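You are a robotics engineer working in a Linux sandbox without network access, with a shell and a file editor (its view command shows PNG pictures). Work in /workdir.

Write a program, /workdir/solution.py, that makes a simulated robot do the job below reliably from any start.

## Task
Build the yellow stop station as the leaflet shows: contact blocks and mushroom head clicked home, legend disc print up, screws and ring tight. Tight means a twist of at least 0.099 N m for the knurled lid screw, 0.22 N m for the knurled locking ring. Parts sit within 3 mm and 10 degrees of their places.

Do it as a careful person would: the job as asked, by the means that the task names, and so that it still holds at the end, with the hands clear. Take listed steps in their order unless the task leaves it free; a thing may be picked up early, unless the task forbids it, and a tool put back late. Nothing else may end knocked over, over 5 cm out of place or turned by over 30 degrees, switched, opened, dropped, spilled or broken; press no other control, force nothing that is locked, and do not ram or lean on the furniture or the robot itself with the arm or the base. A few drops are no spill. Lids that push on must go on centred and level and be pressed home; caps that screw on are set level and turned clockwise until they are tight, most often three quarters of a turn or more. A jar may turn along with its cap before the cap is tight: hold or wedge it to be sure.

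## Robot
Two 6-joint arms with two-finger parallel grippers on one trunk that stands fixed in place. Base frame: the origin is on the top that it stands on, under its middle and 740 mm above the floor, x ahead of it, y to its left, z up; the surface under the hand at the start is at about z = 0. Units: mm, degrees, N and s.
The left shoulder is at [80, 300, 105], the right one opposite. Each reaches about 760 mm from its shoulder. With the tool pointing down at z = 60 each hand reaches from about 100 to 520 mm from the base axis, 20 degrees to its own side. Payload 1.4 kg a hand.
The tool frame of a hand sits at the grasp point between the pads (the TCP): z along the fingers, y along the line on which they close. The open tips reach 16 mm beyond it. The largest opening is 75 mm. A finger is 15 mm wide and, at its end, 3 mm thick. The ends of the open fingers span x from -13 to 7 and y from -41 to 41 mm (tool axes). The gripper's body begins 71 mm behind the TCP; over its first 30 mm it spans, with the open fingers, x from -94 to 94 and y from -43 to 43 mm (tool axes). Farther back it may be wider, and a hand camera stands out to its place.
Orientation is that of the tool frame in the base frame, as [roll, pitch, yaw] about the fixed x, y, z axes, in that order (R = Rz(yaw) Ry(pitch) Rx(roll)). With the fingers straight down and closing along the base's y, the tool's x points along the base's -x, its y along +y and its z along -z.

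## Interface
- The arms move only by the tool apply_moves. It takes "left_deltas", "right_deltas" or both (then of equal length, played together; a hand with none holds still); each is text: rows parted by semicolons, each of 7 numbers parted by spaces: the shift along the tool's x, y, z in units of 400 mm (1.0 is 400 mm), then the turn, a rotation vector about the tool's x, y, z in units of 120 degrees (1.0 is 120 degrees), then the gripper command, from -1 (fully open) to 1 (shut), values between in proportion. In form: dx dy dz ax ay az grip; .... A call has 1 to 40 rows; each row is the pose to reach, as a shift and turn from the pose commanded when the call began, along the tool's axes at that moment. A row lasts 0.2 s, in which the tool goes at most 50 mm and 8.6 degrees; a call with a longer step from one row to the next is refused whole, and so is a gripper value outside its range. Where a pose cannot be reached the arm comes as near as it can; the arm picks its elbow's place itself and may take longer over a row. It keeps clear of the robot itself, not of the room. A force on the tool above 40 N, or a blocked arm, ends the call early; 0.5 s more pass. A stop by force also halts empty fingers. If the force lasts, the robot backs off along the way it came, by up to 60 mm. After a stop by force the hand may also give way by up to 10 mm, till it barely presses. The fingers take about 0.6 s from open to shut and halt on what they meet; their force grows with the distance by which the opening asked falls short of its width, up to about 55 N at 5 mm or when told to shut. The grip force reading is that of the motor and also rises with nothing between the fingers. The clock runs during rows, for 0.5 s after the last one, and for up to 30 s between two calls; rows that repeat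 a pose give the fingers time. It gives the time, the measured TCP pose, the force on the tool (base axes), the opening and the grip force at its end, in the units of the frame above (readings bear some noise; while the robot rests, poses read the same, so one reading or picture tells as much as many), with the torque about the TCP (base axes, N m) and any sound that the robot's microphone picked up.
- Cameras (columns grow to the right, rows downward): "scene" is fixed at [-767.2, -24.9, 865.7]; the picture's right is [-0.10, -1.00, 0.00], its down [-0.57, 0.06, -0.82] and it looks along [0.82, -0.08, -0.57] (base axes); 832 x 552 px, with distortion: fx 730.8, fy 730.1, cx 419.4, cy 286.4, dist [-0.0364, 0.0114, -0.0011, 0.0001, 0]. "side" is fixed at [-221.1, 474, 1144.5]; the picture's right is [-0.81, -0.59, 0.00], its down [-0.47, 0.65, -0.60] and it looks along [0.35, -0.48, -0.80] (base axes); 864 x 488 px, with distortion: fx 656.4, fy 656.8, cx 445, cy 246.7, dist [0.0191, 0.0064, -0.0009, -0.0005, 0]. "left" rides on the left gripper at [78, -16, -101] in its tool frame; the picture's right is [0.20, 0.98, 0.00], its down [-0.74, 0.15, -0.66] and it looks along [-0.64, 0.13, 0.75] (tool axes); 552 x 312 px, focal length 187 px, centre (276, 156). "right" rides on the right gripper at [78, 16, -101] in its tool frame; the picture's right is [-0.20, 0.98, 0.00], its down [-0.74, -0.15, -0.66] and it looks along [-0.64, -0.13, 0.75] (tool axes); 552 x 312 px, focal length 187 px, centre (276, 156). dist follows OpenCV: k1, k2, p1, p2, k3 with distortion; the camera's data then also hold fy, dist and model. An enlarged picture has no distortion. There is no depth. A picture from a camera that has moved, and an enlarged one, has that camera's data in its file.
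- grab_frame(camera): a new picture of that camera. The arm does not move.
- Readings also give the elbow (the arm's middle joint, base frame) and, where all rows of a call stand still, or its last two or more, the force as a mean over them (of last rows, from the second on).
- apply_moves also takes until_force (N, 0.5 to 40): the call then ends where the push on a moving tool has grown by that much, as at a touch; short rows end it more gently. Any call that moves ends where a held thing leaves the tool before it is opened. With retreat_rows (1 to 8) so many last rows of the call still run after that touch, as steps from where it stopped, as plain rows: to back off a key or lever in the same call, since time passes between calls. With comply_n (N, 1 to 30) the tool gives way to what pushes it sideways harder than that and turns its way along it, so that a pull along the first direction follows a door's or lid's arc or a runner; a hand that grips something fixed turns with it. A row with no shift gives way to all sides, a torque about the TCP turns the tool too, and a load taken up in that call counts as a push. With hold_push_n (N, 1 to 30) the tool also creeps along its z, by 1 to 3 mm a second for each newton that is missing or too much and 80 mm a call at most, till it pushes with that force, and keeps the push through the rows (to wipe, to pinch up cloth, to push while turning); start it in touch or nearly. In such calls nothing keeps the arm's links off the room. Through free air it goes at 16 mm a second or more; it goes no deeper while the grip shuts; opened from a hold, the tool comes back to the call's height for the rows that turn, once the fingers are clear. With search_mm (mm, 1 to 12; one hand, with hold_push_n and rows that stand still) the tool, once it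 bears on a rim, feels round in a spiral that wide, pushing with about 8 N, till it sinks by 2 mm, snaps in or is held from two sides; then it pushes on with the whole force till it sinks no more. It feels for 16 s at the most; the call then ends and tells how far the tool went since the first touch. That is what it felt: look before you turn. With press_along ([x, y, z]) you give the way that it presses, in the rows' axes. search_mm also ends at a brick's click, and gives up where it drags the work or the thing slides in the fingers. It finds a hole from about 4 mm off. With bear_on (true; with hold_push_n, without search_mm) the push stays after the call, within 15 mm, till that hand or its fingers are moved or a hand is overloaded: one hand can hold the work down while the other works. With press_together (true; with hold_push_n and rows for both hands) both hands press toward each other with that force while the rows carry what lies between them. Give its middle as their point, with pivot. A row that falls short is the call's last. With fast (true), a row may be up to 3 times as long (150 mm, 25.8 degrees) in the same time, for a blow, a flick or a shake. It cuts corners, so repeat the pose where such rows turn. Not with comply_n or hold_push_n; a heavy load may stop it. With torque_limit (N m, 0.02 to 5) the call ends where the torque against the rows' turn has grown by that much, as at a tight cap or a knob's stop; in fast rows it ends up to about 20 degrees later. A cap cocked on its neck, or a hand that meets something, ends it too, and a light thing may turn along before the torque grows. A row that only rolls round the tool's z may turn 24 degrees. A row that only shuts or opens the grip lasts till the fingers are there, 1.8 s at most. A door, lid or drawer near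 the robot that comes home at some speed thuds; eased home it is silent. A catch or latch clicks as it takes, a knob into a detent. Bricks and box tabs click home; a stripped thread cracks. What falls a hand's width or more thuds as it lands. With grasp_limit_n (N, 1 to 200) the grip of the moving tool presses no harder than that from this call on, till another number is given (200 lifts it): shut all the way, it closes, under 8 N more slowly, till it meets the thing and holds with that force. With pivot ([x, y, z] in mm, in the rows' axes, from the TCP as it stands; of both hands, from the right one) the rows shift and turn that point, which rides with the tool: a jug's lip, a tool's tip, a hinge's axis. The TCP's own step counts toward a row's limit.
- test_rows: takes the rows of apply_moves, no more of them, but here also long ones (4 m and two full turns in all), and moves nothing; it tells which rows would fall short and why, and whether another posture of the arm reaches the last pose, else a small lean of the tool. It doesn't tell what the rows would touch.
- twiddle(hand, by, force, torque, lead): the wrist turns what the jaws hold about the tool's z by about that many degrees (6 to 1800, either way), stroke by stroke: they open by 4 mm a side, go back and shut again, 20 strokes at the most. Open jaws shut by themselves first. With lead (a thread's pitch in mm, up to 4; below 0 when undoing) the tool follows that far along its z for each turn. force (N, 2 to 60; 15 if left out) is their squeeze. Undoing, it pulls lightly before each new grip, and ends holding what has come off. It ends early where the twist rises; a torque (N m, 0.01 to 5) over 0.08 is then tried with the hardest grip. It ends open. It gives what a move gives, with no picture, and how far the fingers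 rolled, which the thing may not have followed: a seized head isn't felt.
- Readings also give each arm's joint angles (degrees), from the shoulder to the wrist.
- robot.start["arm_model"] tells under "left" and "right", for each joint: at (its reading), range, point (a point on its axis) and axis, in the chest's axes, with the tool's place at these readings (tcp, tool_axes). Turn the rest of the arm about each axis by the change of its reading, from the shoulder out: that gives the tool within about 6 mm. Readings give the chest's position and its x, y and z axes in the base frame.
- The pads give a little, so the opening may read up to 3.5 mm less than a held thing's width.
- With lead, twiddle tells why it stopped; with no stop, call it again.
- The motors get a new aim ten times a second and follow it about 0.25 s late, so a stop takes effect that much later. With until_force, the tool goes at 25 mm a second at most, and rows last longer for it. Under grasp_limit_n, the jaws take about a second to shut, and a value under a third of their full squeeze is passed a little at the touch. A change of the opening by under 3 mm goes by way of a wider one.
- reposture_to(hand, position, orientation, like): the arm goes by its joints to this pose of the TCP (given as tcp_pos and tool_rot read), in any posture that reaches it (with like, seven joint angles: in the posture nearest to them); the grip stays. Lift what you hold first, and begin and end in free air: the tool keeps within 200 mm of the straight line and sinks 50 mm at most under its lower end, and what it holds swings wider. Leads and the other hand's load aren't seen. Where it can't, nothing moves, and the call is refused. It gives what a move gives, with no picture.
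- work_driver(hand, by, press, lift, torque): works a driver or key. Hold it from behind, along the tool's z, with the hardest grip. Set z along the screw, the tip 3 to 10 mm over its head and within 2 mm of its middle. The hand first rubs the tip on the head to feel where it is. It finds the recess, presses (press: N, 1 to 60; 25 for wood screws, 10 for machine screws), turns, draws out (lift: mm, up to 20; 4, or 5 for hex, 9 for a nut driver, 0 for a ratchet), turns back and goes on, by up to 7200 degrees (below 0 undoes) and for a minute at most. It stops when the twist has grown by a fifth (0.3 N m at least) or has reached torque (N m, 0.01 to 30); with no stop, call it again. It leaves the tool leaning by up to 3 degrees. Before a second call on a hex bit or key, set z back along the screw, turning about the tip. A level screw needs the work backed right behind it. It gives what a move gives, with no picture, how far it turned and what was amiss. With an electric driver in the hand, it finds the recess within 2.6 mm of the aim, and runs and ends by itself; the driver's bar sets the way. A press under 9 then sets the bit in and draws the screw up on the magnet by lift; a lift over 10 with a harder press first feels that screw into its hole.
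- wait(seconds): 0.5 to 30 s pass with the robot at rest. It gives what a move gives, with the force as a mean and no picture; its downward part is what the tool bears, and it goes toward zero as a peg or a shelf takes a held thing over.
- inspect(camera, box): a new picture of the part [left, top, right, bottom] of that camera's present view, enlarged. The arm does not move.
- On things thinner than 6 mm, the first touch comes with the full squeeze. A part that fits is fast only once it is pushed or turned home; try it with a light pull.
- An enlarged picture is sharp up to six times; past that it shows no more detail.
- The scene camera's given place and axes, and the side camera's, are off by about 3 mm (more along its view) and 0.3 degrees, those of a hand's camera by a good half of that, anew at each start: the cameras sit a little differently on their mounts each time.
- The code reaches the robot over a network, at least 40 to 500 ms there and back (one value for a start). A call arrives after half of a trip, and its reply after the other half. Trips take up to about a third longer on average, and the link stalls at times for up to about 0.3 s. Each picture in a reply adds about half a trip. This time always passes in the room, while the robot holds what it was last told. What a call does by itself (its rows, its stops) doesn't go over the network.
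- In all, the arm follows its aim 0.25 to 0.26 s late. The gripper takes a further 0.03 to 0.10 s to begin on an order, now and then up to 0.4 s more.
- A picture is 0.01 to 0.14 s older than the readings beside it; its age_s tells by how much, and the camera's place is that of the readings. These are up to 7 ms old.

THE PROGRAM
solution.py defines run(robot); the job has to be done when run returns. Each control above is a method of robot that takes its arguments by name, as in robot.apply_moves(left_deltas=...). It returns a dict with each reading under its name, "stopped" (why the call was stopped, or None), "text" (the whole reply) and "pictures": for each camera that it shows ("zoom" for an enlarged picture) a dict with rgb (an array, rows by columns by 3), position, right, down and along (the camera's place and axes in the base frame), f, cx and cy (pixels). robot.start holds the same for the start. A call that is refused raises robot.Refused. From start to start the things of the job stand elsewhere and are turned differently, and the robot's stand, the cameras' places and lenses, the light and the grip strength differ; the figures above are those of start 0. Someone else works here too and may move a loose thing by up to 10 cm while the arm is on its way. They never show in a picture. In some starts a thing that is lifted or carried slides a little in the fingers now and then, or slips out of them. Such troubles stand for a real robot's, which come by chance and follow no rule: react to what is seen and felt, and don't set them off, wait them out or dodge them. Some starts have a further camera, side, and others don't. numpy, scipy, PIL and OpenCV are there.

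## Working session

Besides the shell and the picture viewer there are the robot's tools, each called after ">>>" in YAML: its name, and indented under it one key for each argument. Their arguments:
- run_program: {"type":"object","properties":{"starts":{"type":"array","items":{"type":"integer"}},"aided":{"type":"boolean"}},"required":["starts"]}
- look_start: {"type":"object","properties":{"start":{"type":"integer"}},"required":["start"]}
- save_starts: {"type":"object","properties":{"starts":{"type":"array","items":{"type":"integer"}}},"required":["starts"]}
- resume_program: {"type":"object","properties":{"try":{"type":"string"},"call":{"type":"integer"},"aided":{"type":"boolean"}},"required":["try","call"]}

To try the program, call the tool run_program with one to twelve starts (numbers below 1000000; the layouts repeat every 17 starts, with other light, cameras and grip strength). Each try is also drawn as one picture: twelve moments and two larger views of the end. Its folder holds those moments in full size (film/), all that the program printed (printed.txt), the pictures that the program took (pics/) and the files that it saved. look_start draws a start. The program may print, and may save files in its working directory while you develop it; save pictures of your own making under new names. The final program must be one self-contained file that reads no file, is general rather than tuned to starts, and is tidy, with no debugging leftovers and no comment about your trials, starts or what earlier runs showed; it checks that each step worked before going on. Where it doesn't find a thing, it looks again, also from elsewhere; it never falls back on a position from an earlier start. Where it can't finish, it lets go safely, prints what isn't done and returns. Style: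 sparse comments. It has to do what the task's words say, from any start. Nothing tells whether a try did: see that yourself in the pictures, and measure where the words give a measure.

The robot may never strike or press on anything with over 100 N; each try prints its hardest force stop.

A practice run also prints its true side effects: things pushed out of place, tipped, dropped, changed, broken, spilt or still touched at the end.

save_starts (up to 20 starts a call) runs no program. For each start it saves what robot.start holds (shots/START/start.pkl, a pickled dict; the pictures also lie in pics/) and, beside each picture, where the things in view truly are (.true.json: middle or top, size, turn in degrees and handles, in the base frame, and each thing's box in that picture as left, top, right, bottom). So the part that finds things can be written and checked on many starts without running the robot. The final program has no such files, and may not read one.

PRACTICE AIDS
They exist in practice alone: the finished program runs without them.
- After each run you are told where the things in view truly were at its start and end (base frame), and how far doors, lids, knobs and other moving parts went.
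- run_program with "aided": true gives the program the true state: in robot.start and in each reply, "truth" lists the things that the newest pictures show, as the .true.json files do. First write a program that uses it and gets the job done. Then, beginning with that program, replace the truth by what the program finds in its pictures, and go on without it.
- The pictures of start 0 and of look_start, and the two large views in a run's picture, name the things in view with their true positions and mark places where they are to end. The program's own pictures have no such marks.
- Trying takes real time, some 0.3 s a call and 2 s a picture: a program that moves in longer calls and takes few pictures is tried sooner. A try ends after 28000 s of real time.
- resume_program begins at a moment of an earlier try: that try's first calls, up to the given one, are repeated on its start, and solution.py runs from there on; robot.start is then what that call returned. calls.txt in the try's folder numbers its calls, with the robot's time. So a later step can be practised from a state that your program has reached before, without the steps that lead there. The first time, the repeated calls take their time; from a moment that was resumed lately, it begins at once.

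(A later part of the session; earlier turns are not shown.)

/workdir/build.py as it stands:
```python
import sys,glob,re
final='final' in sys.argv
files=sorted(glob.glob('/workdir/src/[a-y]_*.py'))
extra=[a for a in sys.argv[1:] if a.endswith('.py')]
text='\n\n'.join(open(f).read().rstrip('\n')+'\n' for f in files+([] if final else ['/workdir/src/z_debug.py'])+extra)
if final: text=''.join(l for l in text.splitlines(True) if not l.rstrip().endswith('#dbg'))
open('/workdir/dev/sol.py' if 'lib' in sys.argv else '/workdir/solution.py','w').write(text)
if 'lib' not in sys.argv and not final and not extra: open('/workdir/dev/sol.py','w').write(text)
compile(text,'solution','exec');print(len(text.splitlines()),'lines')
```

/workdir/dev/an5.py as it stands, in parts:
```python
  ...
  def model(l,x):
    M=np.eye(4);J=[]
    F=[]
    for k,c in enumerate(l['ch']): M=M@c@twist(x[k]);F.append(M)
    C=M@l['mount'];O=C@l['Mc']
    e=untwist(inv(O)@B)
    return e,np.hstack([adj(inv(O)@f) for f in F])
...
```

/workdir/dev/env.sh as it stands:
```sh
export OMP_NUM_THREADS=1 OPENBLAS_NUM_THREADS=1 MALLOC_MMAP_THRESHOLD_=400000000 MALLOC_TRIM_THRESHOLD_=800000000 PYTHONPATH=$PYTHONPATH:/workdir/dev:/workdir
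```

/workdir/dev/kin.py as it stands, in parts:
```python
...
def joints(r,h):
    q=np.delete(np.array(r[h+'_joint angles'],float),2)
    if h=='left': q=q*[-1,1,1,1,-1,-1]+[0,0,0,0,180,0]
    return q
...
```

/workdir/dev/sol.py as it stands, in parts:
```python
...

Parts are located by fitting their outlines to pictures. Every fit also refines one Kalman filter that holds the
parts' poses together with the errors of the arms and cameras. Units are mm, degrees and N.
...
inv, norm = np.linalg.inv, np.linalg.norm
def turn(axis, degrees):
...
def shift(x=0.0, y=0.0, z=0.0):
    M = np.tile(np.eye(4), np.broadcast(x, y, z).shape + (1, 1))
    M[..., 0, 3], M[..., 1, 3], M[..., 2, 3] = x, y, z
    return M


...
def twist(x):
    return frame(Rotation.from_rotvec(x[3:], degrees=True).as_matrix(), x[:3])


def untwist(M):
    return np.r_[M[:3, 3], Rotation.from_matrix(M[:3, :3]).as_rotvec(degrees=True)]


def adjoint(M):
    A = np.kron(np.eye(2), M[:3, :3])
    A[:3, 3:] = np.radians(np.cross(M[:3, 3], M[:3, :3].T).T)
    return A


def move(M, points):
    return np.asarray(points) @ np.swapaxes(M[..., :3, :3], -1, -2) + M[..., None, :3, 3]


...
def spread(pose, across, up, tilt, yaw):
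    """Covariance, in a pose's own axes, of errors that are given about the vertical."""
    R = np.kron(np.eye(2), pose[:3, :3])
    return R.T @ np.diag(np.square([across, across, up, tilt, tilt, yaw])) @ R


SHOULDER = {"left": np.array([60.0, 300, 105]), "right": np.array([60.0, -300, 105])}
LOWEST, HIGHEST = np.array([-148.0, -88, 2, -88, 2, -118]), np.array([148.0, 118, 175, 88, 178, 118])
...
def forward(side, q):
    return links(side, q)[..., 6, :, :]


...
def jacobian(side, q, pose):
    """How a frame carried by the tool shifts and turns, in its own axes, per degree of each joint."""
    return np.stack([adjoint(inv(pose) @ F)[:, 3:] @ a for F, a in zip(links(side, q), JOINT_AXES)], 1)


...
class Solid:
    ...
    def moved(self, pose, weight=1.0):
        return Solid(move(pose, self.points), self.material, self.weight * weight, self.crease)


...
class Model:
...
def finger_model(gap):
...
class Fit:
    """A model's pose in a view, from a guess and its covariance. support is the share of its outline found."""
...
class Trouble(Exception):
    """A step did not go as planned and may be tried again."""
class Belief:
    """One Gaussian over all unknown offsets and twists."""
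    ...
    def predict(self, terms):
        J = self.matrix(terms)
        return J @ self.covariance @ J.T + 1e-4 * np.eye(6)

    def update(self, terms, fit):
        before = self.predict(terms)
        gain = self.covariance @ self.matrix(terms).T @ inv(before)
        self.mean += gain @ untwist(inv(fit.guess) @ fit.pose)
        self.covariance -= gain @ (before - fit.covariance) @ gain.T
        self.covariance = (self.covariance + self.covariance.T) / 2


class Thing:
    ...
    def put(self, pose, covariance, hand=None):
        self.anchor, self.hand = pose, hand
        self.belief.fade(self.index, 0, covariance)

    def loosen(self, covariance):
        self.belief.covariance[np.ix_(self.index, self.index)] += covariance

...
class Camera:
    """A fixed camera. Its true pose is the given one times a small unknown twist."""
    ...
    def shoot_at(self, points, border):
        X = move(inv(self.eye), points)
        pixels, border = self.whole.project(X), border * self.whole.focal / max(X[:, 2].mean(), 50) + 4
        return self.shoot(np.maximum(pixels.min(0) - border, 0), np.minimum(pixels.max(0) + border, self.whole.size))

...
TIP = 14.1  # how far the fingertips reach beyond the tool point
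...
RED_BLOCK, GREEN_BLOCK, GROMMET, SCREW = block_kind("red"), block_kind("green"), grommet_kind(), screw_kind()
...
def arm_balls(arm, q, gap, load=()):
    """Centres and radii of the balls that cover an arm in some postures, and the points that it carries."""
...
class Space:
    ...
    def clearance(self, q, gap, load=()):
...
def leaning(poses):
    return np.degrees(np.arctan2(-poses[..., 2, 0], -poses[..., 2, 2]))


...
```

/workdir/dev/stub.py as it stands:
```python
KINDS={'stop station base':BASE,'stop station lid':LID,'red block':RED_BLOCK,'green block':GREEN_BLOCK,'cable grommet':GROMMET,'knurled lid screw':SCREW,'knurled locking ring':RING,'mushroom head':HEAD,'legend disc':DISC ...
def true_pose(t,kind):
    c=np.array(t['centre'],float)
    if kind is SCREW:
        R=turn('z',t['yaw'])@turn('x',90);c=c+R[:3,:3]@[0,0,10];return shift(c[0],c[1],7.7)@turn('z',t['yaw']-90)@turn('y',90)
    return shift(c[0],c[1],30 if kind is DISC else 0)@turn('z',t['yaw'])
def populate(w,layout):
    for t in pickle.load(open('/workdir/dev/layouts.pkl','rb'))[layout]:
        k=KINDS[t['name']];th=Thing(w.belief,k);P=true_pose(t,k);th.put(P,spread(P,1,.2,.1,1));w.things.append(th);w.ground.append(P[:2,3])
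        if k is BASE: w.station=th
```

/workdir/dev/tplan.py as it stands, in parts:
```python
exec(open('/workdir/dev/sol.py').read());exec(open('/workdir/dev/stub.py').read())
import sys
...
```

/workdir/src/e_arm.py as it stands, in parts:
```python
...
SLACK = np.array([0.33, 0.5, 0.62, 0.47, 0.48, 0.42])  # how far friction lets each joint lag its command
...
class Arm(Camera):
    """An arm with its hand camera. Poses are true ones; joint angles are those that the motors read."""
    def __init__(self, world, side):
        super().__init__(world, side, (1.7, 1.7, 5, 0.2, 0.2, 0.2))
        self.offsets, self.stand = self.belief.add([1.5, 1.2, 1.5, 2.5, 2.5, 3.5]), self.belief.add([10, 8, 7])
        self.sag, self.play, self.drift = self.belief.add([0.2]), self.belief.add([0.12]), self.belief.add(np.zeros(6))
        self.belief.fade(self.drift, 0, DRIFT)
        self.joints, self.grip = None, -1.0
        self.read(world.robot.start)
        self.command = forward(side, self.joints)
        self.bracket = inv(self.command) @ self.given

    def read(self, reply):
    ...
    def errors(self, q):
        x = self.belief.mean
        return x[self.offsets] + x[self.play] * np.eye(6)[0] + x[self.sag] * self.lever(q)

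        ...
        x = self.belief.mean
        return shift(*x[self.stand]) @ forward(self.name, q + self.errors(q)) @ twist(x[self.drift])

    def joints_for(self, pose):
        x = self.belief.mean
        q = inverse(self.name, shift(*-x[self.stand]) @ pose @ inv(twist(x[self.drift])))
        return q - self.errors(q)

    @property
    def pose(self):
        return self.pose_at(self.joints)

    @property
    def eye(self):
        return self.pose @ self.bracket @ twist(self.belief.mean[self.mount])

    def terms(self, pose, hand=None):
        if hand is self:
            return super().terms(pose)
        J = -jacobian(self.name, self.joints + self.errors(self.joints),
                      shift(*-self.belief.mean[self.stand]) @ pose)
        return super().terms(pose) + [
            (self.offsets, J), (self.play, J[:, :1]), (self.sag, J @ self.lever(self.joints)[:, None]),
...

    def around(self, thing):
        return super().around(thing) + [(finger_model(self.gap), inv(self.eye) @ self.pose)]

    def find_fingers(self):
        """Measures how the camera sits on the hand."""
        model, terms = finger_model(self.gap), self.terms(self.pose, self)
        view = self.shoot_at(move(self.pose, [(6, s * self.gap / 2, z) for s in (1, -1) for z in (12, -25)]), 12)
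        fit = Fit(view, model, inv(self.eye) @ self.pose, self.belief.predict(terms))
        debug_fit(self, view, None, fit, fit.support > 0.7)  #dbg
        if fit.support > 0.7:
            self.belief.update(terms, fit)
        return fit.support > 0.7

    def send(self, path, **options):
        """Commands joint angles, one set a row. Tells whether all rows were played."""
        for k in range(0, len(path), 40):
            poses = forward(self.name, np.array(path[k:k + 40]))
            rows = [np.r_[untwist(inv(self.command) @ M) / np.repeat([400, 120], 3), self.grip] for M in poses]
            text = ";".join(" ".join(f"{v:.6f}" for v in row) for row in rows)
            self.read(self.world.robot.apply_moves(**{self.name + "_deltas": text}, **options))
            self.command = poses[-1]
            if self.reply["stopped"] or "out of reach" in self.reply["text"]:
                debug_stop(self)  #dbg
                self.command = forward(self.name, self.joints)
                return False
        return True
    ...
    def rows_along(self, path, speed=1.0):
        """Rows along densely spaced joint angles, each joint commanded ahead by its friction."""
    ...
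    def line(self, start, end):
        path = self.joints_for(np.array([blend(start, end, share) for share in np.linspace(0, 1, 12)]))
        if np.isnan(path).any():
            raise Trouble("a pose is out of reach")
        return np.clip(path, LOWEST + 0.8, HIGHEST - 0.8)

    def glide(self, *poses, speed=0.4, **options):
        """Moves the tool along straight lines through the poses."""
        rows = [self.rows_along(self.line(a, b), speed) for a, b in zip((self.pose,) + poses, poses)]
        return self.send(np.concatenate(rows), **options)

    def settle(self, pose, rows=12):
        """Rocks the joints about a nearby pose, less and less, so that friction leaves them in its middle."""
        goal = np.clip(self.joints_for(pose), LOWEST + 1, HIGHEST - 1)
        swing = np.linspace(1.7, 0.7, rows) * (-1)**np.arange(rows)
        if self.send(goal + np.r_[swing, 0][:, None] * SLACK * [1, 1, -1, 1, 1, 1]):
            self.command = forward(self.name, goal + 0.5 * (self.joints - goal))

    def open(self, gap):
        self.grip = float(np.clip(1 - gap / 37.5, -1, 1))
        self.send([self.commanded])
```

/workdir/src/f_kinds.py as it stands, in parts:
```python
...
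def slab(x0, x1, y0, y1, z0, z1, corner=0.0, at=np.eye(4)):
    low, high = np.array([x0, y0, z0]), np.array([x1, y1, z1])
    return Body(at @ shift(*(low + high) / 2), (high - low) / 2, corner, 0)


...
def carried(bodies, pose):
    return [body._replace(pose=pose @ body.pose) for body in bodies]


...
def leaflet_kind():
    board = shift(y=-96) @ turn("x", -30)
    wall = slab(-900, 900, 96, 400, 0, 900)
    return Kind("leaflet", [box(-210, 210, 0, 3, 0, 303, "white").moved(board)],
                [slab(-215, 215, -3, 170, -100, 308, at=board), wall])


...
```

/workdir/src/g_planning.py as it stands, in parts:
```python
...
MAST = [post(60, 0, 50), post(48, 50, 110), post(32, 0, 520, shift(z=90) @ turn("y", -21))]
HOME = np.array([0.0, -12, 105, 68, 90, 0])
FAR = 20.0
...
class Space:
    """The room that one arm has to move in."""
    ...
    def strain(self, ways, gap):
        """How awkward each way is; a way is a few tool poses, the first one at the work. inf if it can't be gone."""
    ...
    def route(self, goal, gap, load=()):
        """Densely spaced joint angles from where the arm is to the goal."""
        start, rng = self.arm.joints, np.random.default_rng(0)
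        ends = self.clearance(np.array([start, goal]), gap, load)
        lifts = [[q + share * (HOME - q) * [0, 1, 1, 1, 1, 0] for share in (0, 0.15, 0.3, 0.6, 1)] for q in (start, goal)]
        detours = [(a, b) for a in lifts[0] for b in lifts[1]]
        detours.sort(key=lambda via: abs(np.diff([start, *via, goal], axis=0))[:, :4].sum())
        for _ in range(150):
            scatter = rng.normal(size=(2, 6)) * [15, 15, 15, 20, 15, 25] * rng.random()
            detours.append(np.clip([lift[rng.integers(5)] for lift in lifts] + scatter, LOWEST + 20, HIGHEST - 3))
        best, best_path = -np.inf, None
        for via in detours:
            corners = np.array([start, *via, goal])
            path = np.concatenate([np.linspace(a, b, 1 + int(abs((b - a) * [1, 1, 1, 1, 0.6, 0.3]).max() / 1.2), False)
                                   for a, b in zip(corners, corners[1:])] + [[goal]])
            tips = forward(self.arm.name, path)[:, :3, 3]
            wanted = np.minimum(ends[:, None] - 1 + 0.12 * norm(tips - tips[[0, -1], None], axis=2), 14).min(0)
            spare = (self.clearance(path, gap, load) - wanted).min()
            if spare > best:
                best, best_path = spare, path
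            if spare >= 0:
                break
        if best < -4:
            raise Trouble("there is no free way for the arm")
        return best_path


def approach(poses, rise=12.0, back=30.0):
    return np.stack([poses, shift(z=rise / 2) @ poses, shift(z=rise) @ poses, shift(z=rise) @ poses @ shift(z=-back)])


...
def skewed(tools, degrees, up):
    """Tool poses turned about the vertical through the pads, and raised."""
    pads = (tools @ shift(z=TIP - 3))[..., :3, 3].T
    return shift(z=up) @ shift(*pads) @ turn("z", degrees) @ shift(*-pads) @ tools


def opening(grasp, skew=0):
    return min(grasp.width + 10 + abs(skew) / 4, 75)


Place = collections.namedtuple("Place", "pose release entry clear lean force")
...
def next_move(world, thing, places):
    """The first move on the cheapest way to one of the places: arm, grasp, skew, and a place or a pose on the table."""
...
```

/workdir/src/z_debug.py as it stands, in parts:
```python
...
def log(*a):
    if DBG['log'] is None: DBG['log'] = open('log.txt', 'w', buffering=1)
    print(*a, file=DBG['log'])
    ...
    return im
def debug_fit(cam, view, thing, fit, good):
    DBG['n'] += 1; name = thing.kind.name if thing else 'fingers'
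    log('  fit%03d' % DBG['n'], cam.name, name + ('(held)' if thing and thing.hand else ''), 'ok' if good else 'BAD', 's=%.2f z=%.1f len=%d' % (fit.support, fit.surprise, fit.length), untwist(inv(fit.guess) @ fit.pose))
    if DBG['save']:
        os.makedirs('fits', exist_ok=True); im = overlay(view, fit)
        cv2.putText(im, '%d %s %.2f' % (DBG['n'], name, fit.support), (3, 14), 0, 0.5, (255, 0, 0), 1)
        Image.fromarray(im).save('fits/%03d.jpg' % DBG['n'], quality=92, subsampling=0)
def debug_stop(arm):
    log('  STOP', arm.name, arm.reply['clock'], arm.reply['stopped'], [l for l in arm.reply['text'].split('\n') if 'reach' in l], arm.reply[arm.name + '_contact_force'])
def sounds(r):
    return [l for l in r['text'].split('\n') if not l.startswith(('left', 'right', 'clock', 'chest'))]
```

```bash
cd /workdir; . dev/env.sh
python3 - <<'EOF'
p='src/d_world.py';s=open(p).read()
a=s.index('    def around(self');
s=s[:a]+'''    def around(self, thing):
        others = [(t.model, t.pose) for t in self.world.known() if t is not thing]
        others += [(finger_model(arm.gap), arm.pose) for arm in self.world.arms]
        return [(model, inv(self.eye) @ pose) for model, pose in others]

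    def measure(self, view, thing, least=0.55):
        """Fits the thing in the view, allowing that it has shifted, and updates the belief if it is there."""
        terms = self.terms(thing.pose, thing.hand) + [(thing.index, np.eye(6))]
        guess, doubt, others = inv(self.eye) @ thing.pose, self.belief.predict(terms), self.around(thing)
        fit, shifted = Fit(view, thing.model, guess, doubt, others), np.zeros((6, 6))
        if fit.support < 0.8 or fit.surprise > 4:
            loose = Fit(view, thing.model, guess, doubt + thing.leeway, others)
            if loose.support > fit.support + (0.1 if fit.surprise < 4 else -0.02):
                fit, shifted = loose, thing.leeway
        good = fit.support > least and fit.surprise < 6
        debug_fit(self, view, thing, fit, good, shifted.any())  #dbg
        if good:
            thing.loosen(shifted)
            self.belief.update(terms, fit)
        return good

    def look(self, *things, border=8.0, least=0.55):
        view = self.shoot_at(np.concatenate([move(t.pose, t.model.points[t.model.sharp]) for t in things]), border)
        return all([self.measure(view, thing, least) for thing in things])
'''
s=s.replace('''    @property
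    def local(self):''','''    @property
    def leeway(self):
        """How it may have shifted unseen."""
        return np.diag(np.square([3, 3, 3, 8, 8, 8])) if self.hand else spread(self.pose, 4, 0.1, 0.1, 6)

    @property
    def local(self):''')
open(p,'w').write(s)
p='src/e_arm.py';s=open(p).read()
s=s.replace('''    def around(self, thing):
        return super().around(thing) + [(finger_model(self.gap), inv(self.eye) @ self.pose)]

''','')
s=s.replace('''DRIFT =''','''STIFFNESS = np.radians([80, 80, 80, 10, 10, 10])  # N m a degree
ROCK = SLACK * [1, 1, -1, 1, 1, 1]
DRIFT =''')
s=s.replace("* SLACK * [1, 1, -1, 1, 1, 1]):","* ROCK):")
s=s.replace("self.joints, self.grip = None, -1.0","self.joints, self.grip, self.load = None, -1.0, None")
a=s.index('    def open(self')
s=s[:a]+'''    def travel(self, goal, gap=None):
        """Goes round whatever is in the way to a pose or to joint angles, with the fingers at a gap."""
        goal = self.joints_for(goal) if np.ndim(goal) == 2 else goal
        if np.isnan(goal).any():
            raise Trouble("a pose is out of reach")
        load = move(self.load.local, self.load.kind.balls) if self.load else ()
        path = Space(self.world, self).route(np.clip(goal, LOWEST + 1, HIGHEST - 1), self.gap, load)
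        if not self.send(self.rows_along(path, 0.7 if self.load else 1.0)):
            raise Trouble("the arm was stopped on its way")
        self.command = forward(self.name, self.joints + np.clip(self.commanded - self.joints, -2 * SLACK, 2 * SLACK))
        if gap is not None:
            self.open(gap)

    def sink(self, pose, speed=12.0):
        """Moves slowly to a pose with rocking joints, so that what the hand holds can find its own way."""
        path, rows = self.line(self.pose, pose), 4 + int(norm((pose - self.pose)[:3, 3]) / (0.2 * speed))
        shares = np.minimum(np.arange(1, rows + 1) / (rows - 3), 1)
        path = np.stack([np.interp(shares, np.linspace(0, 1, len(path)), angles) for angles in path.T], 1)
        return self.send(np.r_[path + 0.9 * (-1)**np.arange(rows)[:, None] * ROCK, path[-1:]])

    def press(self, point, force):
        """Presses straight down on a point that the tool already bears on, then lets up."""
        J = jacobian(self.name, self.joints + self.errors(self.joints), shift(*point - self.belief.mean[self.stand]))
        start, lead = self.commanded, -force / 1000 * np.degrees(J[2]) / STIFFNESS
        lead += SLACK * np.tanh(lead)
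        shares = np.r_[np.linspace(0.12, 1, 8), 1, 1][:, None]
        self.send(np.clip(start + shares * (self.joints + lead - start), LOWEST, HIGHEST))
        heard = self.reply["text"]
        log("  press", force, "F", self.reply.get(self.name + "_mean force"), "z %.1f" % self.pose[2, 3], sounds(self.reply))  #dbg
        self.send(np.linspace(self.commanded, self.joints + 0.15 * lead, 4)[1:])
        return heard

    def open(self, gap):
        grip = float(np.clip(1 - gap / 37.5, -1, 1))
        if grip != self.grip:
            self.grip = grip
            self.send([self.commanded])

    def shut(self, force=200):
        self.grip = 1.0
        self.send([self.commanded], grasp_limit_n=force)
'''
open(p,'w').write(s)
p='src/z_debug.py';s=open(p).read()
s=s.replace("fit, good):","fit, good, loose=False):").replace("'ok' if good else 'BAD',","('ok' if good else 'BAD')+' LOOSE'*int(loose),")
open(p,'w').write(s)
EOF
cat > src/h_job.py <<'EOF'
# ---------------------------------------------------------------------------------------------- the job

SLOTS = [Place(shift(x, 0, 11.2), 0, 6.8, 50, 12, 20) for x in (-17, 0, 17)]
NOTCHES = [Place(shift(x, 0, 20.1), 13, 20, 38, 12, 15) for x in (-35.6, 35.6)]
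LID_PLACE = Place(shift(z=40), 0, 6, 22, 12, 15)
HOLES = [Place(shift(s * 28, s * 27, 74), 14, 33.6, 42, 20, 0) for s in (1, -1)]
DISC_PLACE = Place(shift(z=74), 5.5, 14.3, 33, 12, 0)
RING_PLACE = Place(shift(z=76), 2, 12.3, 31, 5, 0)
HEAD_PLACE = Place(shift(z=88), 0, 11.5, 19, 12, 20)


class World:
    def __init__(self, robot):
        self.robot, self.belief, self.things, self.station = robot, Belief(), [], None
        self.arms = [Arm(self, side) for side in ("right", "left")]
        self.fixed = [Camera(self, name) for name in ("scene", "side") if name in robot.start["pictures"]]
        self.ground = [SHOULDER[arm.name][:2] for arm in self.arms] + [np.zeros(2)]

    def known(self):
        return [thing for thing in self.things if thing.anchor is not None]

    def other(self, arm):
        return self.arms[arm is self.arms[0]]


def park(arm):
    goal = HOME + [-25 if arm.name == "right" else 25, 0, 0, 0, 0, 0]
    if abs(arm.joints - goal).max() > 3:
        arm.travel(goal)


def take(arm, thing, tool):
    """Notes that the shut fingers have drawn the part between them."""
    seen = inv(arm.pose) @ thing.pose @ tool
    local = shift(z=TIP - 3) @ twist(untwist(shift(z=3 - TIP) @ seen @ shift(z=TIP - 3)) * [1, 0, 1, 0, 1, 0])
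    A = adjoint(tool @ shift(z=TIP - 3))
    thing.put(local @ shift(z=3 - TIP) @ inv(tool), A @ np.diag(np.square([0.7, 0.3, 0.7, 0.7, 2, 1.0])) @ A.T, arm)
    arm.load = thing


def pick(world, arm, thing, grasp, makeshift):
    def goal(stage=0):
        return approach(skewed(thing.pose @ grasp.pose, *makeshift))[stage]

    park(world.other(arm))
    arm.travel(goal(3), opening(grasp, makeshift[0]))
    if not arm.look(thing, border=20):
        raise Trouble(f"the {thing.kind.name} is not where it was")
    arm.glide(goal(2))
    for _ in range(3):
        arm.settle(goal(2), 8)
        if not arm.look(thing):
            raise Trouble(f"the {thing.kind.name} is not where it was")
        if norm((arm.pose - goal(2))[:2, 3]) < 1.0:
            break
    for _ in range(2):
        arm.glide(goal(), speed=0.15)
        log("  at grasp", untwist(inv(goal()) @ arm.pose))  #dbg
        if abs((arm.pose - goal())[2, 3]) < 1.0:
            break
    arm.shut()
    log("  shut", arm.gap, grasp.width, arm.reply[arm.name + "_grasp_force"])  #dbg
    take(arm, thing, grasp.pose)
    arm.glide(*approach(arm.pose)[2:])
    if not arm.look(thing):
        raise Trouble(f"the {thing.kind.name} is not in the hand")


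def let_go(arm, gap):
    thing, pose = arm.load, arm.load.pose
    arm.open(gap)
    thing.put(pose, spread(pose, 1, 1, 1, 2))
    arm.load = None


def set_down(world, arm, thing, pose):
    def goal(stage=0):
        return approach(pose @ inv(thing.local))[stage]

    pose = min(pose @ thing.kind.turns, key=lambda M: Space(world, arm).strain(approach(M @ inv(thing.local))[:, None], arm.gap + 10)[0])
    arm.travel(goal(3))
    arm.look(thing)
    arm.glide(goal(2))
    arm.sink(goal())
    let_go(arm, arm.gap + 12)
    flat = thing.pose.copy()
    flat[2, 3] = pose[2, 3]
    flat = shift(*flat[:3, 3] - pose[:3, 3]) @ pose
    thing.put(flat, spread(flat, 2, 0.2, 0.1, 3))
    arm.glide(*approach(arm.pose)[2:])
    arm.look(thing, border=20)


def offer(world, arm, thing, place):
    """Brings the held part in line with its place, just above where it enters. Gives the tool pose for any height."""
    def goal(height):
        return world.station.pose @ shift(z=height) @ place.pose @ like @ inv(thing.local)

    tools = world.station.pose @ shift(z=place.release) @ place.pose @ thing.kind.turns @ inv(thing.local)
    cost = Space(world, arm).strain(approach(tools, place.clear - place.release, 0), arm.gap + 5)
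    if cost.min() == np.inf:
        raise Trouble(f"the {thing.kind.name} can't be put in as it is held")
    like = thing.kind.turns[cost.argmin()]
    arm.travel(goal(place.clear + 3))
    arm.settle(goal(place.clear + 3), 6)
    if not arm.look(world.station, thing, border=12):
        raise Trouble("the station is not seen")
    arm.glide(goal(place.clear), goal(place.entry + 5), speed=0.2)
    for _ in range(8):
        arm.settle(goal(place.entry + 4))
        thing.loosen(np.diag(np.square([0.05, 0.05, 0.05, 0.1, 0.1, 0.1])))
        if not arm.look(world.station, thing):
            raise Trouble("the station is not seen")
        miss = untwist(inv(world.station.pose @ place.pose @ like) @ thing.pose @ shift(z=thing.model.points[:, 2].min()))
        log("  miss", miss)  #dbg
        if norm(miss[:2]) < 0.6 and abs(miss[3:]).max() < 1.2:
            break
    return goal


def seat_of(world, thing, place):
    return untwist(inv(world.station.pose @ place.pose) @ thing.pose @ min(thing.kind.turns, key=lambda M: -np.trace(inv(world.station.pose @ place.pose) @ thing.pose @ M)))


def fetch(world, thing, places):
    """Picks a part up so that it can go into one of the places, by way of the table if need be."""
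    for _ in range(5):
        arm, grasp, makeshift, target = next_move(world, thing, places)
        pick(world, arm, thing, grasp, makeshift)
        if isinstance(target, Place):
            return arm, target
        set_down(world, arm, thing, target)
    raise Trouble(f"the {thing.kind.name} can't be grasped as it has to be")


def join(world, thing, place):
    station = world.station
    station.model = Model(station.model.solids + [solid.moved(place.pose) for solid in thing.model.solids])
    station.bodies = station.bodies + carried(thing.bodies, place.pose)
    station.loosen(spread(station.pose, 0.3, 0, 0, 0.3))
    world.things.remove(thing)


def meet(world, arm):
    """Learns the arm's errors by looking at the station from several sides."""
    arm.find_fingers()
    arm.open(40)
    arm.find_fingers()
    centre = world.station.pose[:3, 3]
    out = centre - SHOULDER[arm.name]
    bearing = np.degrees(np.arctan2(out[1], out[0]))
    for yaw, lean, height in ((0, 25, 150), (60, 15, 115), (-60, 15, 115), (0, 35, 100)):
        pose = shift(*centre + [0, 0, height]) @ turn("z", bearing + yaw) @ turn("y", 180 - lean)
        if Space(world, arm).strain(pose[None, None], arm.gap)[0] < np.inf:
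            arm.travel(pose)
            arm.look(world.station, border=25)
EOF
python3 - <<'EOF'
p='/workdir/src/g_planning.py';s=open(p).read()
open(p,'w').write(s)
EOF
cat > dev/x2.py <<'EOF'
exec(open('/workdir/dev/stub.py').read())
def layout_of(robot):
    t=[t for t in robot.start['truth'] if 'base' in t['name']][0]
    L=pickle.load(open('/workdir/dev/layouts.pkl','rb'))
    return min(L,key=lambda k:norm(np.subtract([u for u in L[k] if 'base' in u['name']][0]['centre'],t['centre'])))
def tell(arm,what):
    log('  >>',what,'t=%.0f'%arm.reply['clock'],'F',arm.reply[arm.name+'_contact_force'],'gap',arm.gap,sounds(arm.reply))
def run(robot):
    w=World(robot);populate(w,layout_of(robot));first=lambda k:[t for t in w.things if t.kind is k][0]
    for a in w.arms: park(a)
    meet(w,w.arms[0])
    for kind,pl in ((RED_BLOCK,SLOTS[0]),(GREEN_BLOCK,SLOTS[1]),(RED_BLOCK,SLOTS[2])):
        th=first(kind);arm,pl=fetch(w,th,[pl]);goal=offer(w,arm,th,pl)
        arm.sink(goal(-2));tell(arm,'sunk');log('  seat',seat_of(w,th,pl))
        for F in (8,14,20):
            arm.press(th.pose[:3,3],F);log('  seat',seat_of(w,th,pl))
        arm.look(w.station,th);log('  seat',seat_of(w,th,pl))
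        let_go(arm,arm.gap+7);arm.glide(shift(z=30)@arm.pose);arm.look(w.station,th);log('  seat',seat_of(w,th,pl));join(w,th,pl);tell(arm,'done')
    for pl in NOTCHES:
        th=first(GROMMET);arm,pl=fetch(w,th,[pl]);goal=offer(w,arm,th,pl)
        arm.sink(goal(pl.release));tell(arm,'sunk');log('  seat',seat_of(w,th,pl));arm.look(w.station,th);log('  seat',seat_of(w,th,pl))
        let_go(arm,arm.gap+7);arm.glide(shift(z=22)@arm.pose);th.loosen(spread(th.pose,0,8,0,0));arm.look(w.station,th);log('  seat',seat_of(w,th,pl));join(w,th,pl);tell(arm,'done')
    park(arm)
    for c in w.fixed: c.look(w.station)
EOF
python3 build.py dev/x2.py
```

```text
1208 lines
```

>>> run_program:
  starts: [4]
  aided: true

```text
start 4: the program crashed; ended at 5 s after 2 calls; force stops 0; side effects: none; picture: runs/011_start4/film.png
truly, at the start (base frame, mm): stop station base middle [367.0, -121.0, 24.0], turned -129.0 degrees; cable grommet middle [190.0, 2.0, 10.0], turned 159.0 degrees; cable grommet middle [182.0, -50.0, 10.0], turned 105.0 degrees; stop station lid middle [224.0, -216.0, 30.0], turned 15.0 degrees; legend disc middle [590.0, -229.0, 31.0], turned -26.0 degrees; contact block middle [87.0, 70.0, 22.0], turned -44.0 degrees; contact block middle [264.0, -42.0, 22.0], turned 40.0 degrees; contact block middle [384.0, -244.0, 22.0], turned -48.0 degrees; knurled lid screw middle [319.0, -476.0, 8.0], turned 154.0 degrees; knurled lid screw middle [408.0, -357.0, 8.0], turned -87.0 degrees; knurled locking ring middle [537.0, -454.0, 5.0], turned 114.0 degrees; mushroom head middle [266.0, 26.0, 11.0], turned -131.0 degrees; screw holder middle [549.0, -209.0, 18.0], turned -26.0 degrees; stop station leaflet middle [520.0, 67.0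, 133.0], turned -44.0 degrees
truly, at the end (base frame, mm): stop station base middle [367.0, -121.0, 24.0], turned -129.0 degrees; cable grommet middle [190.0, 2.0, 10.0], turned 159.0 degrees; cable grommet middle [182.0, -50.0, 10.0], turned 105.0 degrees; stop station lid middle [224.0, -216.0, 30.0], turned 15.0 degrees; legend disc middle [590.0, -229.0, 31.0], turned -26.0 degrees; contact block middle [87.0, 70.0, 22.0], turned -44.0 degrees; contact block middle [264.0, -42.0, 22.0], turned 40.0 degrees; contact block middle [384.0, -244.0, 22.0], turned -48.0 degrees; knurled lid screw middle [319.0, -476.0, 8.0], turned 154.0 degrees; knurled lid screw middle [408.0, -357.0, 8.0], turned -87.0 degrees; knurled locking ring middle [537.0, -454.0, 5.0], turned 114.0 degrees; mushroom head middle [266.0, 26.0, 11.0], turned -131.0 degrees; screw holder middle [549.0, -209.0, 18.0], turned -26.0 degrees; stop station leaflet middle [520.0, 67.0, 133.0], turned -44.0 degrees
Traceback (most recent call last):
  File "solution.py", line 1194, in run
    for a in w.arms: park(a)
                     ~~~~^^^
  File "solution.py", line 1028, in park
    arm.travel(goal)
    ~~~~~~~~~~^^^^^^
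  File "solution.py", line 686, in travel
    raise Trouble("the arm was stopped on its way")
<run_path>.Trouble: the arm was stopped on its way
```

```bash
cd /workdir; cat runs/011_start4/log.txt; cut -c1-300 runs/011_start4/calls.txt; wc -l solution.py src/*.py
```

```text
  STOP left 5.2 stopped in row 8 (left hand): the arm was blocked (forearm on something outside); the commanded pose is now the measured one [] [-0.4, -0.6, 0.4]
1 2.9 s apply_moves
2 5.2 s apply_moves
  1208 solution.py
   106 src/a_geometry.py
   143 src/b_shapes.py
   162 src/c_vision.py
   126 src/d_world.py
   173 src/e_arm.py
    88 src/f_kinds.py
   187 src/g_planning.py
   156 src/h_job.py
    25 src/z_debug.py
  2374 total
```

View /workdir/runs/011_start4/film.png

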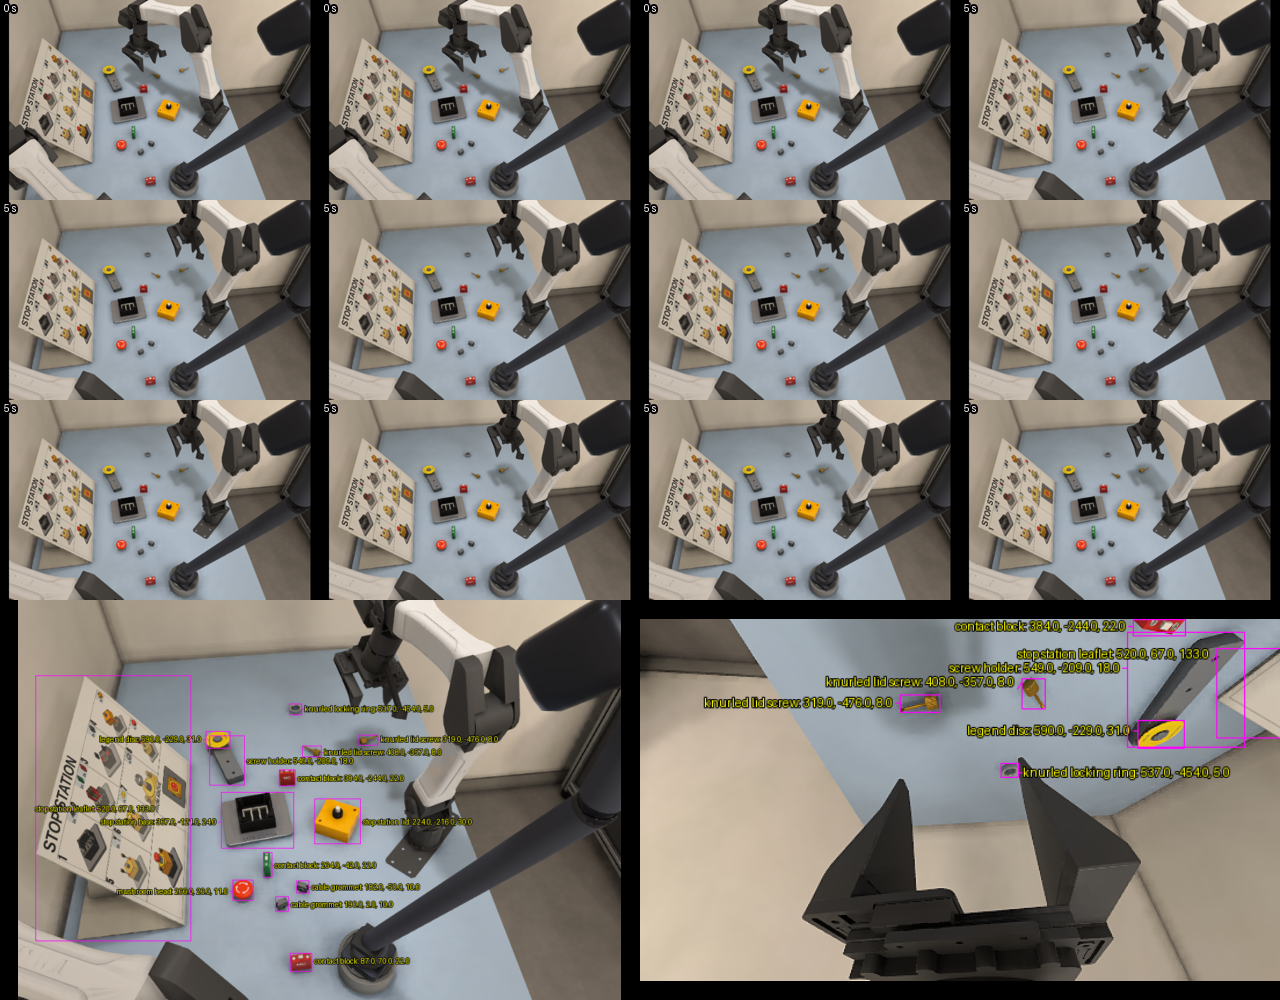

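```bash
cd /workdir; . dev/env.sh; python3 build.py lib
cat > dev/t1.py <<'EOF'
exec(open('/workdir/dev/sol.py').read());exec(open('/workdir/dev/stub.py').read())
class R: pass
r=R();r.start=pickle.load(open(f'/workdir/shots/4/start.pkl','rb'));w=World(r);populate(w,4);a=w.arms[1];sp=Space(w,a)
print(a.joints,sp.clearance(a.joints[None],75))
for q in ([0,-12,105,68,90,0],[0,-30,125,70,90,0],[0,-35,130,75,90,0],[0,-40,135,70,90,0],[0,-45,135,75,90,0],[0,-50,140,70,90,0],[0,-30,125,85,90,0]):
    q=np.array(q,float);c,rr=arm_balls(a,q[None],75);c=c[0]-[60,300,0]
    own=(norm(c[11:,None]-c[None,:4],axis=2)-rr[11:,None]-rr[:4]).min()
    print(q,forward('left',q)[:3,3]-[60,300,0],'lean %.0f'%leaning(forward('left',q)),'x range %.0f %.0f'%((c[:,0]-rr).min(),(c[:,0]+rr).max()),'own %.0f'%own,[round(sp.clearance(q[None]+[k,0,0,0,0,0],75)[0]) for k in range(-60,121,20)])
import glob
for s in range(34):
    st=pickle.load(open(f'/workdir/shots/{s}/start.pkl','rb'));print(s,st['left_tcp_pos'],st['right_tcp_pos'],list(st['pictures']))
EOF
python3 dev/t1.py
```

```text
1182 lines
[ -0.7  -21.09 111.32  61.16  90.27  -0.79] [7.37]
[  0. -12. 105.  68.  90.   0.] [249.51   0.   168.89] lean 19 x range -87 331 own 82 [20, 20, 20, -6, -54, -81, -74, -37, 20, 20]
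[  0. -30. 125.  70.  90.   0.] [156.96   0.   128.65] lean 15 x range -164 252 own 18 [18, 18, 18, 18, 18, -2, 3, 18, 18, 18]
[  0. -35. 130.  75.  90.   0.] [116.25   0.   115.48] lean 10 x range -183 227 own -6 [-6, -6, -6, -6, -6, -6, -6, -6, -6, -6]
[  0. -40. 135.  70.  90.   0.] [119.27   0.   102.25] lean 15 x range -202 214 own -10 [-10, -10, -10, -10, -10, -10, -10, -10, -10, -10]
[  0. -45. 135.  75.  90.   0.] [ 97.99   0.   108.27] lean 15 x range -219 193 own -20 [-20, -20, -20, -20, -20, -20, -20, -20, -20, -20]
[  0. -50. 140.  70.  90.   0.] [103.57   0.    93.93] lean 20 x range -234 182 own -22 [-22, -22, -22, -22, -22, -22, -22, -22, -22, -22]
[  0. -30. 125.  85.  90.   0.] [ 93.3    0.   131.85] lean -0 x range -164 234 own 6 [6, 6, 6, 6, 6, 6, 6, 6, 6, 6]
0 [307.9, 295.7, 180.3] [399.5, -295.4, 127.1] ['scene', 'right', 'left', 'side']
1 [306.7, 295.6, 178.8] [399.1, -295.8, 125.4] ['scene', 'right', 'left', 'side']
2 [298.7, 243.2, 125.4] [189.3, -629.3, 116.8] ['scene', 'right', 'left', 'side']
3 [297.2, 243.1, 135.6] [396.6, -295.3, 118.9] ['scene', 'right', 'left', 'side']
4 [306.6, 295.6, 178.4] [394.0, -295.3, 124.5] ['scene', 'right', 'left', 'side']
5 [298.1, 243.9, 126.1] [190.7, -628.5, 116.7] ['scene', 'right', 'left', 'side']
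6 [298.5, 243.2, 120.3] [397.7, -295.7, 124.0] ['scene', 'right', 'left', 'side']
7 [297.5, 243.4, 132.4] [396.1, -294.8, 125.5] ['scene', 'right', 'left', 'side']
8 [397.5, 295.4, 114.3] [394.8, -295.1, 121.0] ['scene', 'right', 'left', 'side']
9 [396.2, 294.6, 112.6] [396.5, -295.2, 119.4] ['scene', 'right', 'left', 'side']
10 [387.5, 221.3, 124.4] [398.1, -296.2, 119.3] ['scene', 'right', 'left', 'side']
11 [306.5, 296.1, 178.6] [399.4, -295.1, 119.1] ['scene', 'right', 'left', 'side']
12 [296.7, 244.1, 141.9] [399.0, -295.2, 118.6] ['scene', 'right', 'left', 'side']
13 [297.2, 243.5, 138.2] [396.8, -295.4, 119.1] ['scene', 'right', 'left', 'side']
14 [388.2, 220.6, 117.5] [395.4, -295.0, 125.3] ['scene', 'right', 'left', 'side']
15 [386.7, 220.5, 128.9] [394.1, -295.8, 124.4] ['scene', 'right', 'left', 'side']
16 [298.0, 243.0, 126.7] [397.2, -294.9, 119.3] ['scene', 'right', 'left', 'side']
17 [308.0, 295.7, 180.5] [399.8, -295.6, 126.9] ['scene', 'right', 'left', 'side']
18 [306.7, 295.5, 178.6] [398.9, -295.8, 125.5] ['scene', 'right', 'left', 'side']
19 [298.3, 243.4, 125.8] [189.2, -629.2, 116.7] ['scene', 'right', 'left', 'side']
20 [297.4, 242.9, 135.6] [396.4, -295.2, 118.9] ['scene', 'right', 'left', 'side']
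21 [306.7, 295.6, 178.4] [394.3, -295.1, 124.5] ['scene', 'right', 'left', 'side']
22 [298.0, 243.8, 126.0] [190.6, -628.4, 116.6] ['scene', 'right', 'left', 'side']
23 [298.7, 243.4, 120.5] [397.8, -295.9, 123.9] ['scene', 'right', 'left', 'side']
24 [297.6, 243.2, 132.5] [396.0, -295.0, 125.6] ['scene', 'right', 'left', 'side']
25 [397.0, 295.5, 114.4] [394.7, -295.6, 121.1] ['scene', 'right', 'left', 'side']
26 [395.6, 294.5, 112.4] [396.4, -295.4, 118.7] ['scene', 'right', 'left', 'side']
27 [387.4, 221.1, 124.2] [397.9, -296.0, 119.5] ['scene', 'right', 'left', 'side']
28 [306.5, 295.9, 178.7] [399.5, -295.3, 119.3] ['scene', 'right', 'left', 'side']
29 [296.8, 244.2, 142.0] [399.1, -295.1, 118.7] ['scene', 'right', 'left', 'side']
30 [297.1, 243.3, 138.1] [396.9, -295.2, 119.0] ['scene', 'right', 'left', 'side']
31 [388.2, 220.5, 117.6] [395.4, -295.1, 125.3] ['scene', 'right', 'left', 'side']
32 [386.5, 220.6, 128.5] [394.0, -296.0, 124.3] ['scene', 'right', 'left', 'side']
33 [297.8, 243.3, 126.6] [397.2, -294.8, 119.6] ['scene', 'right', 'left', 'side']
```

```bash
cd /workdir; . dev/env.sh
python3 - <<'EOF'
p='src/h_job.py';s=open(p).read()
a=s.index('def park');b=s.index('def take')
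s=s[:a]+'''def park(arm):
    """Tucks an arm in and swings it as far aside as there is room."""
    goals = TUCKED + np.arange(30, -31, -6)[:, None] * np.eye(6)[0] * np.sign(SHOULDER[arm.name][1])
    goal = goals[Space(arm.world, arm).clearance(goals, arm.gap).argmax()]
    if abs(arm.joints - goal).max() > 7:
        arm.travel(goal)


'''+s[b:]
open(p,'w').write(s)
p='src/g_planning.py';s=open(p).read()
s=s.replace("HOME = np.array([0.0, -12, 105, 68, 90, 0])","HOME, TUCKED = np.array([0.0, -15, 100, 68, 90, 0]), np.array([0.0, -27, 119, 66, 90, 0])")
s=s.replace("        if best < -4:","        if best < -4 or ends[1] < -2:")
open(p,'w').write(s)
p='src/f_kinds.py';s=open(p).read()
s=s.replace("slab(-900, 900, 96, 400, 0, 900)","slab(-900, 900, 85, 400, 0, 900)")
open(p,'w').write(s)
EOF
python3 build.py dev/x2.py
```

```text
1210 lines
```

>>> run_program:
  starts: [4]
  aided: true

```text
start 4: the program ran to its end; ended at 284 s after 170 calls; force stops 0; side effects: none; picture: runs/012_start4/film.png
truly, at the start (base frame, mm): stop station base middle [367.0, -121.0, 24.0], turned -129.0 degrees; cable grommet middle [190.0, 2.0, 10.0], turned 159.0 degrees; cable grommet middle [182.0, -50.0, 10.0], turned 105.0 degrees; stop station lid middle [224.0, -216.0, 30.0], turned 15.0 degrees; legend disc middle [590.0, -229.0, 31.0], turned -26.0 degrees; contact block middle [87.0, 70.0, 22.0], turned -44.0 degrees; contact block middle [264.0, -42.0, 22.0], turned 40.0 degrees; contact block middle [384.0, -244.0, 22.0], turned -48.0 degrees; knurled lid screw middle [319.0, -476.0, 8.0], turned 154.0 degrees; knurled lid screw middle [408.0, -357.0, 8.0], turned -87.0 degrees; knurled locking ring middle [537.0, -454.0, 5.0],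 turned 114.0 degrees; mushroom head middle [266.0, 26.0, 11.0], turned -131.0 degrees; screw holder middle [549.0, -209.0, 18.0], turned -26.0 degrees; stop station leaflet middle [520.0, 67.0, 133.0], turned -44.0 degrees
truly, at the end (base frame, mm): stop station base middle [367.0, -121.0, 24.0], turned -129.0 degrees; cable grommet middle [390.0, -93.0, 32.0], turned -129.0 degrees; cable grommet middle [345.0, -149.0, 32.0], turned 51.0 degrees; stop station lid middle [224.0, -216.0, 30.0], turned 15.0 degrees; legend disc middle [590.0, -229.0, 31.0], turned -26.0 degrees; contact block middle [378.0, -108.0, 35.0], turned -129.0 degrees; contact block middle [367.0, -121.0, 35.0], turned 51.0 degrees; contact block middle [357.0, -134.0, 35.0], turned 51.0 degrees; knurled lid screw middle [319.0, -476.0, 8.0], turned 154.0 degrees; knurled lid screw middle [408.0, -357.0, 8.0], turned -87.0 degrees; knurled locking ring middle [537.0, -454.0, 5.0], turned 114.0 degrees; mushroom head middle [266.0, 26.0, 11.0], turned -131.0 degrees; stop station leaflet middle [520.0, 67.0, 133.0], turned -44.0 degrees; screw holder middle [549.0, -209.0, 18.0], turned -26.0 degrees
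```

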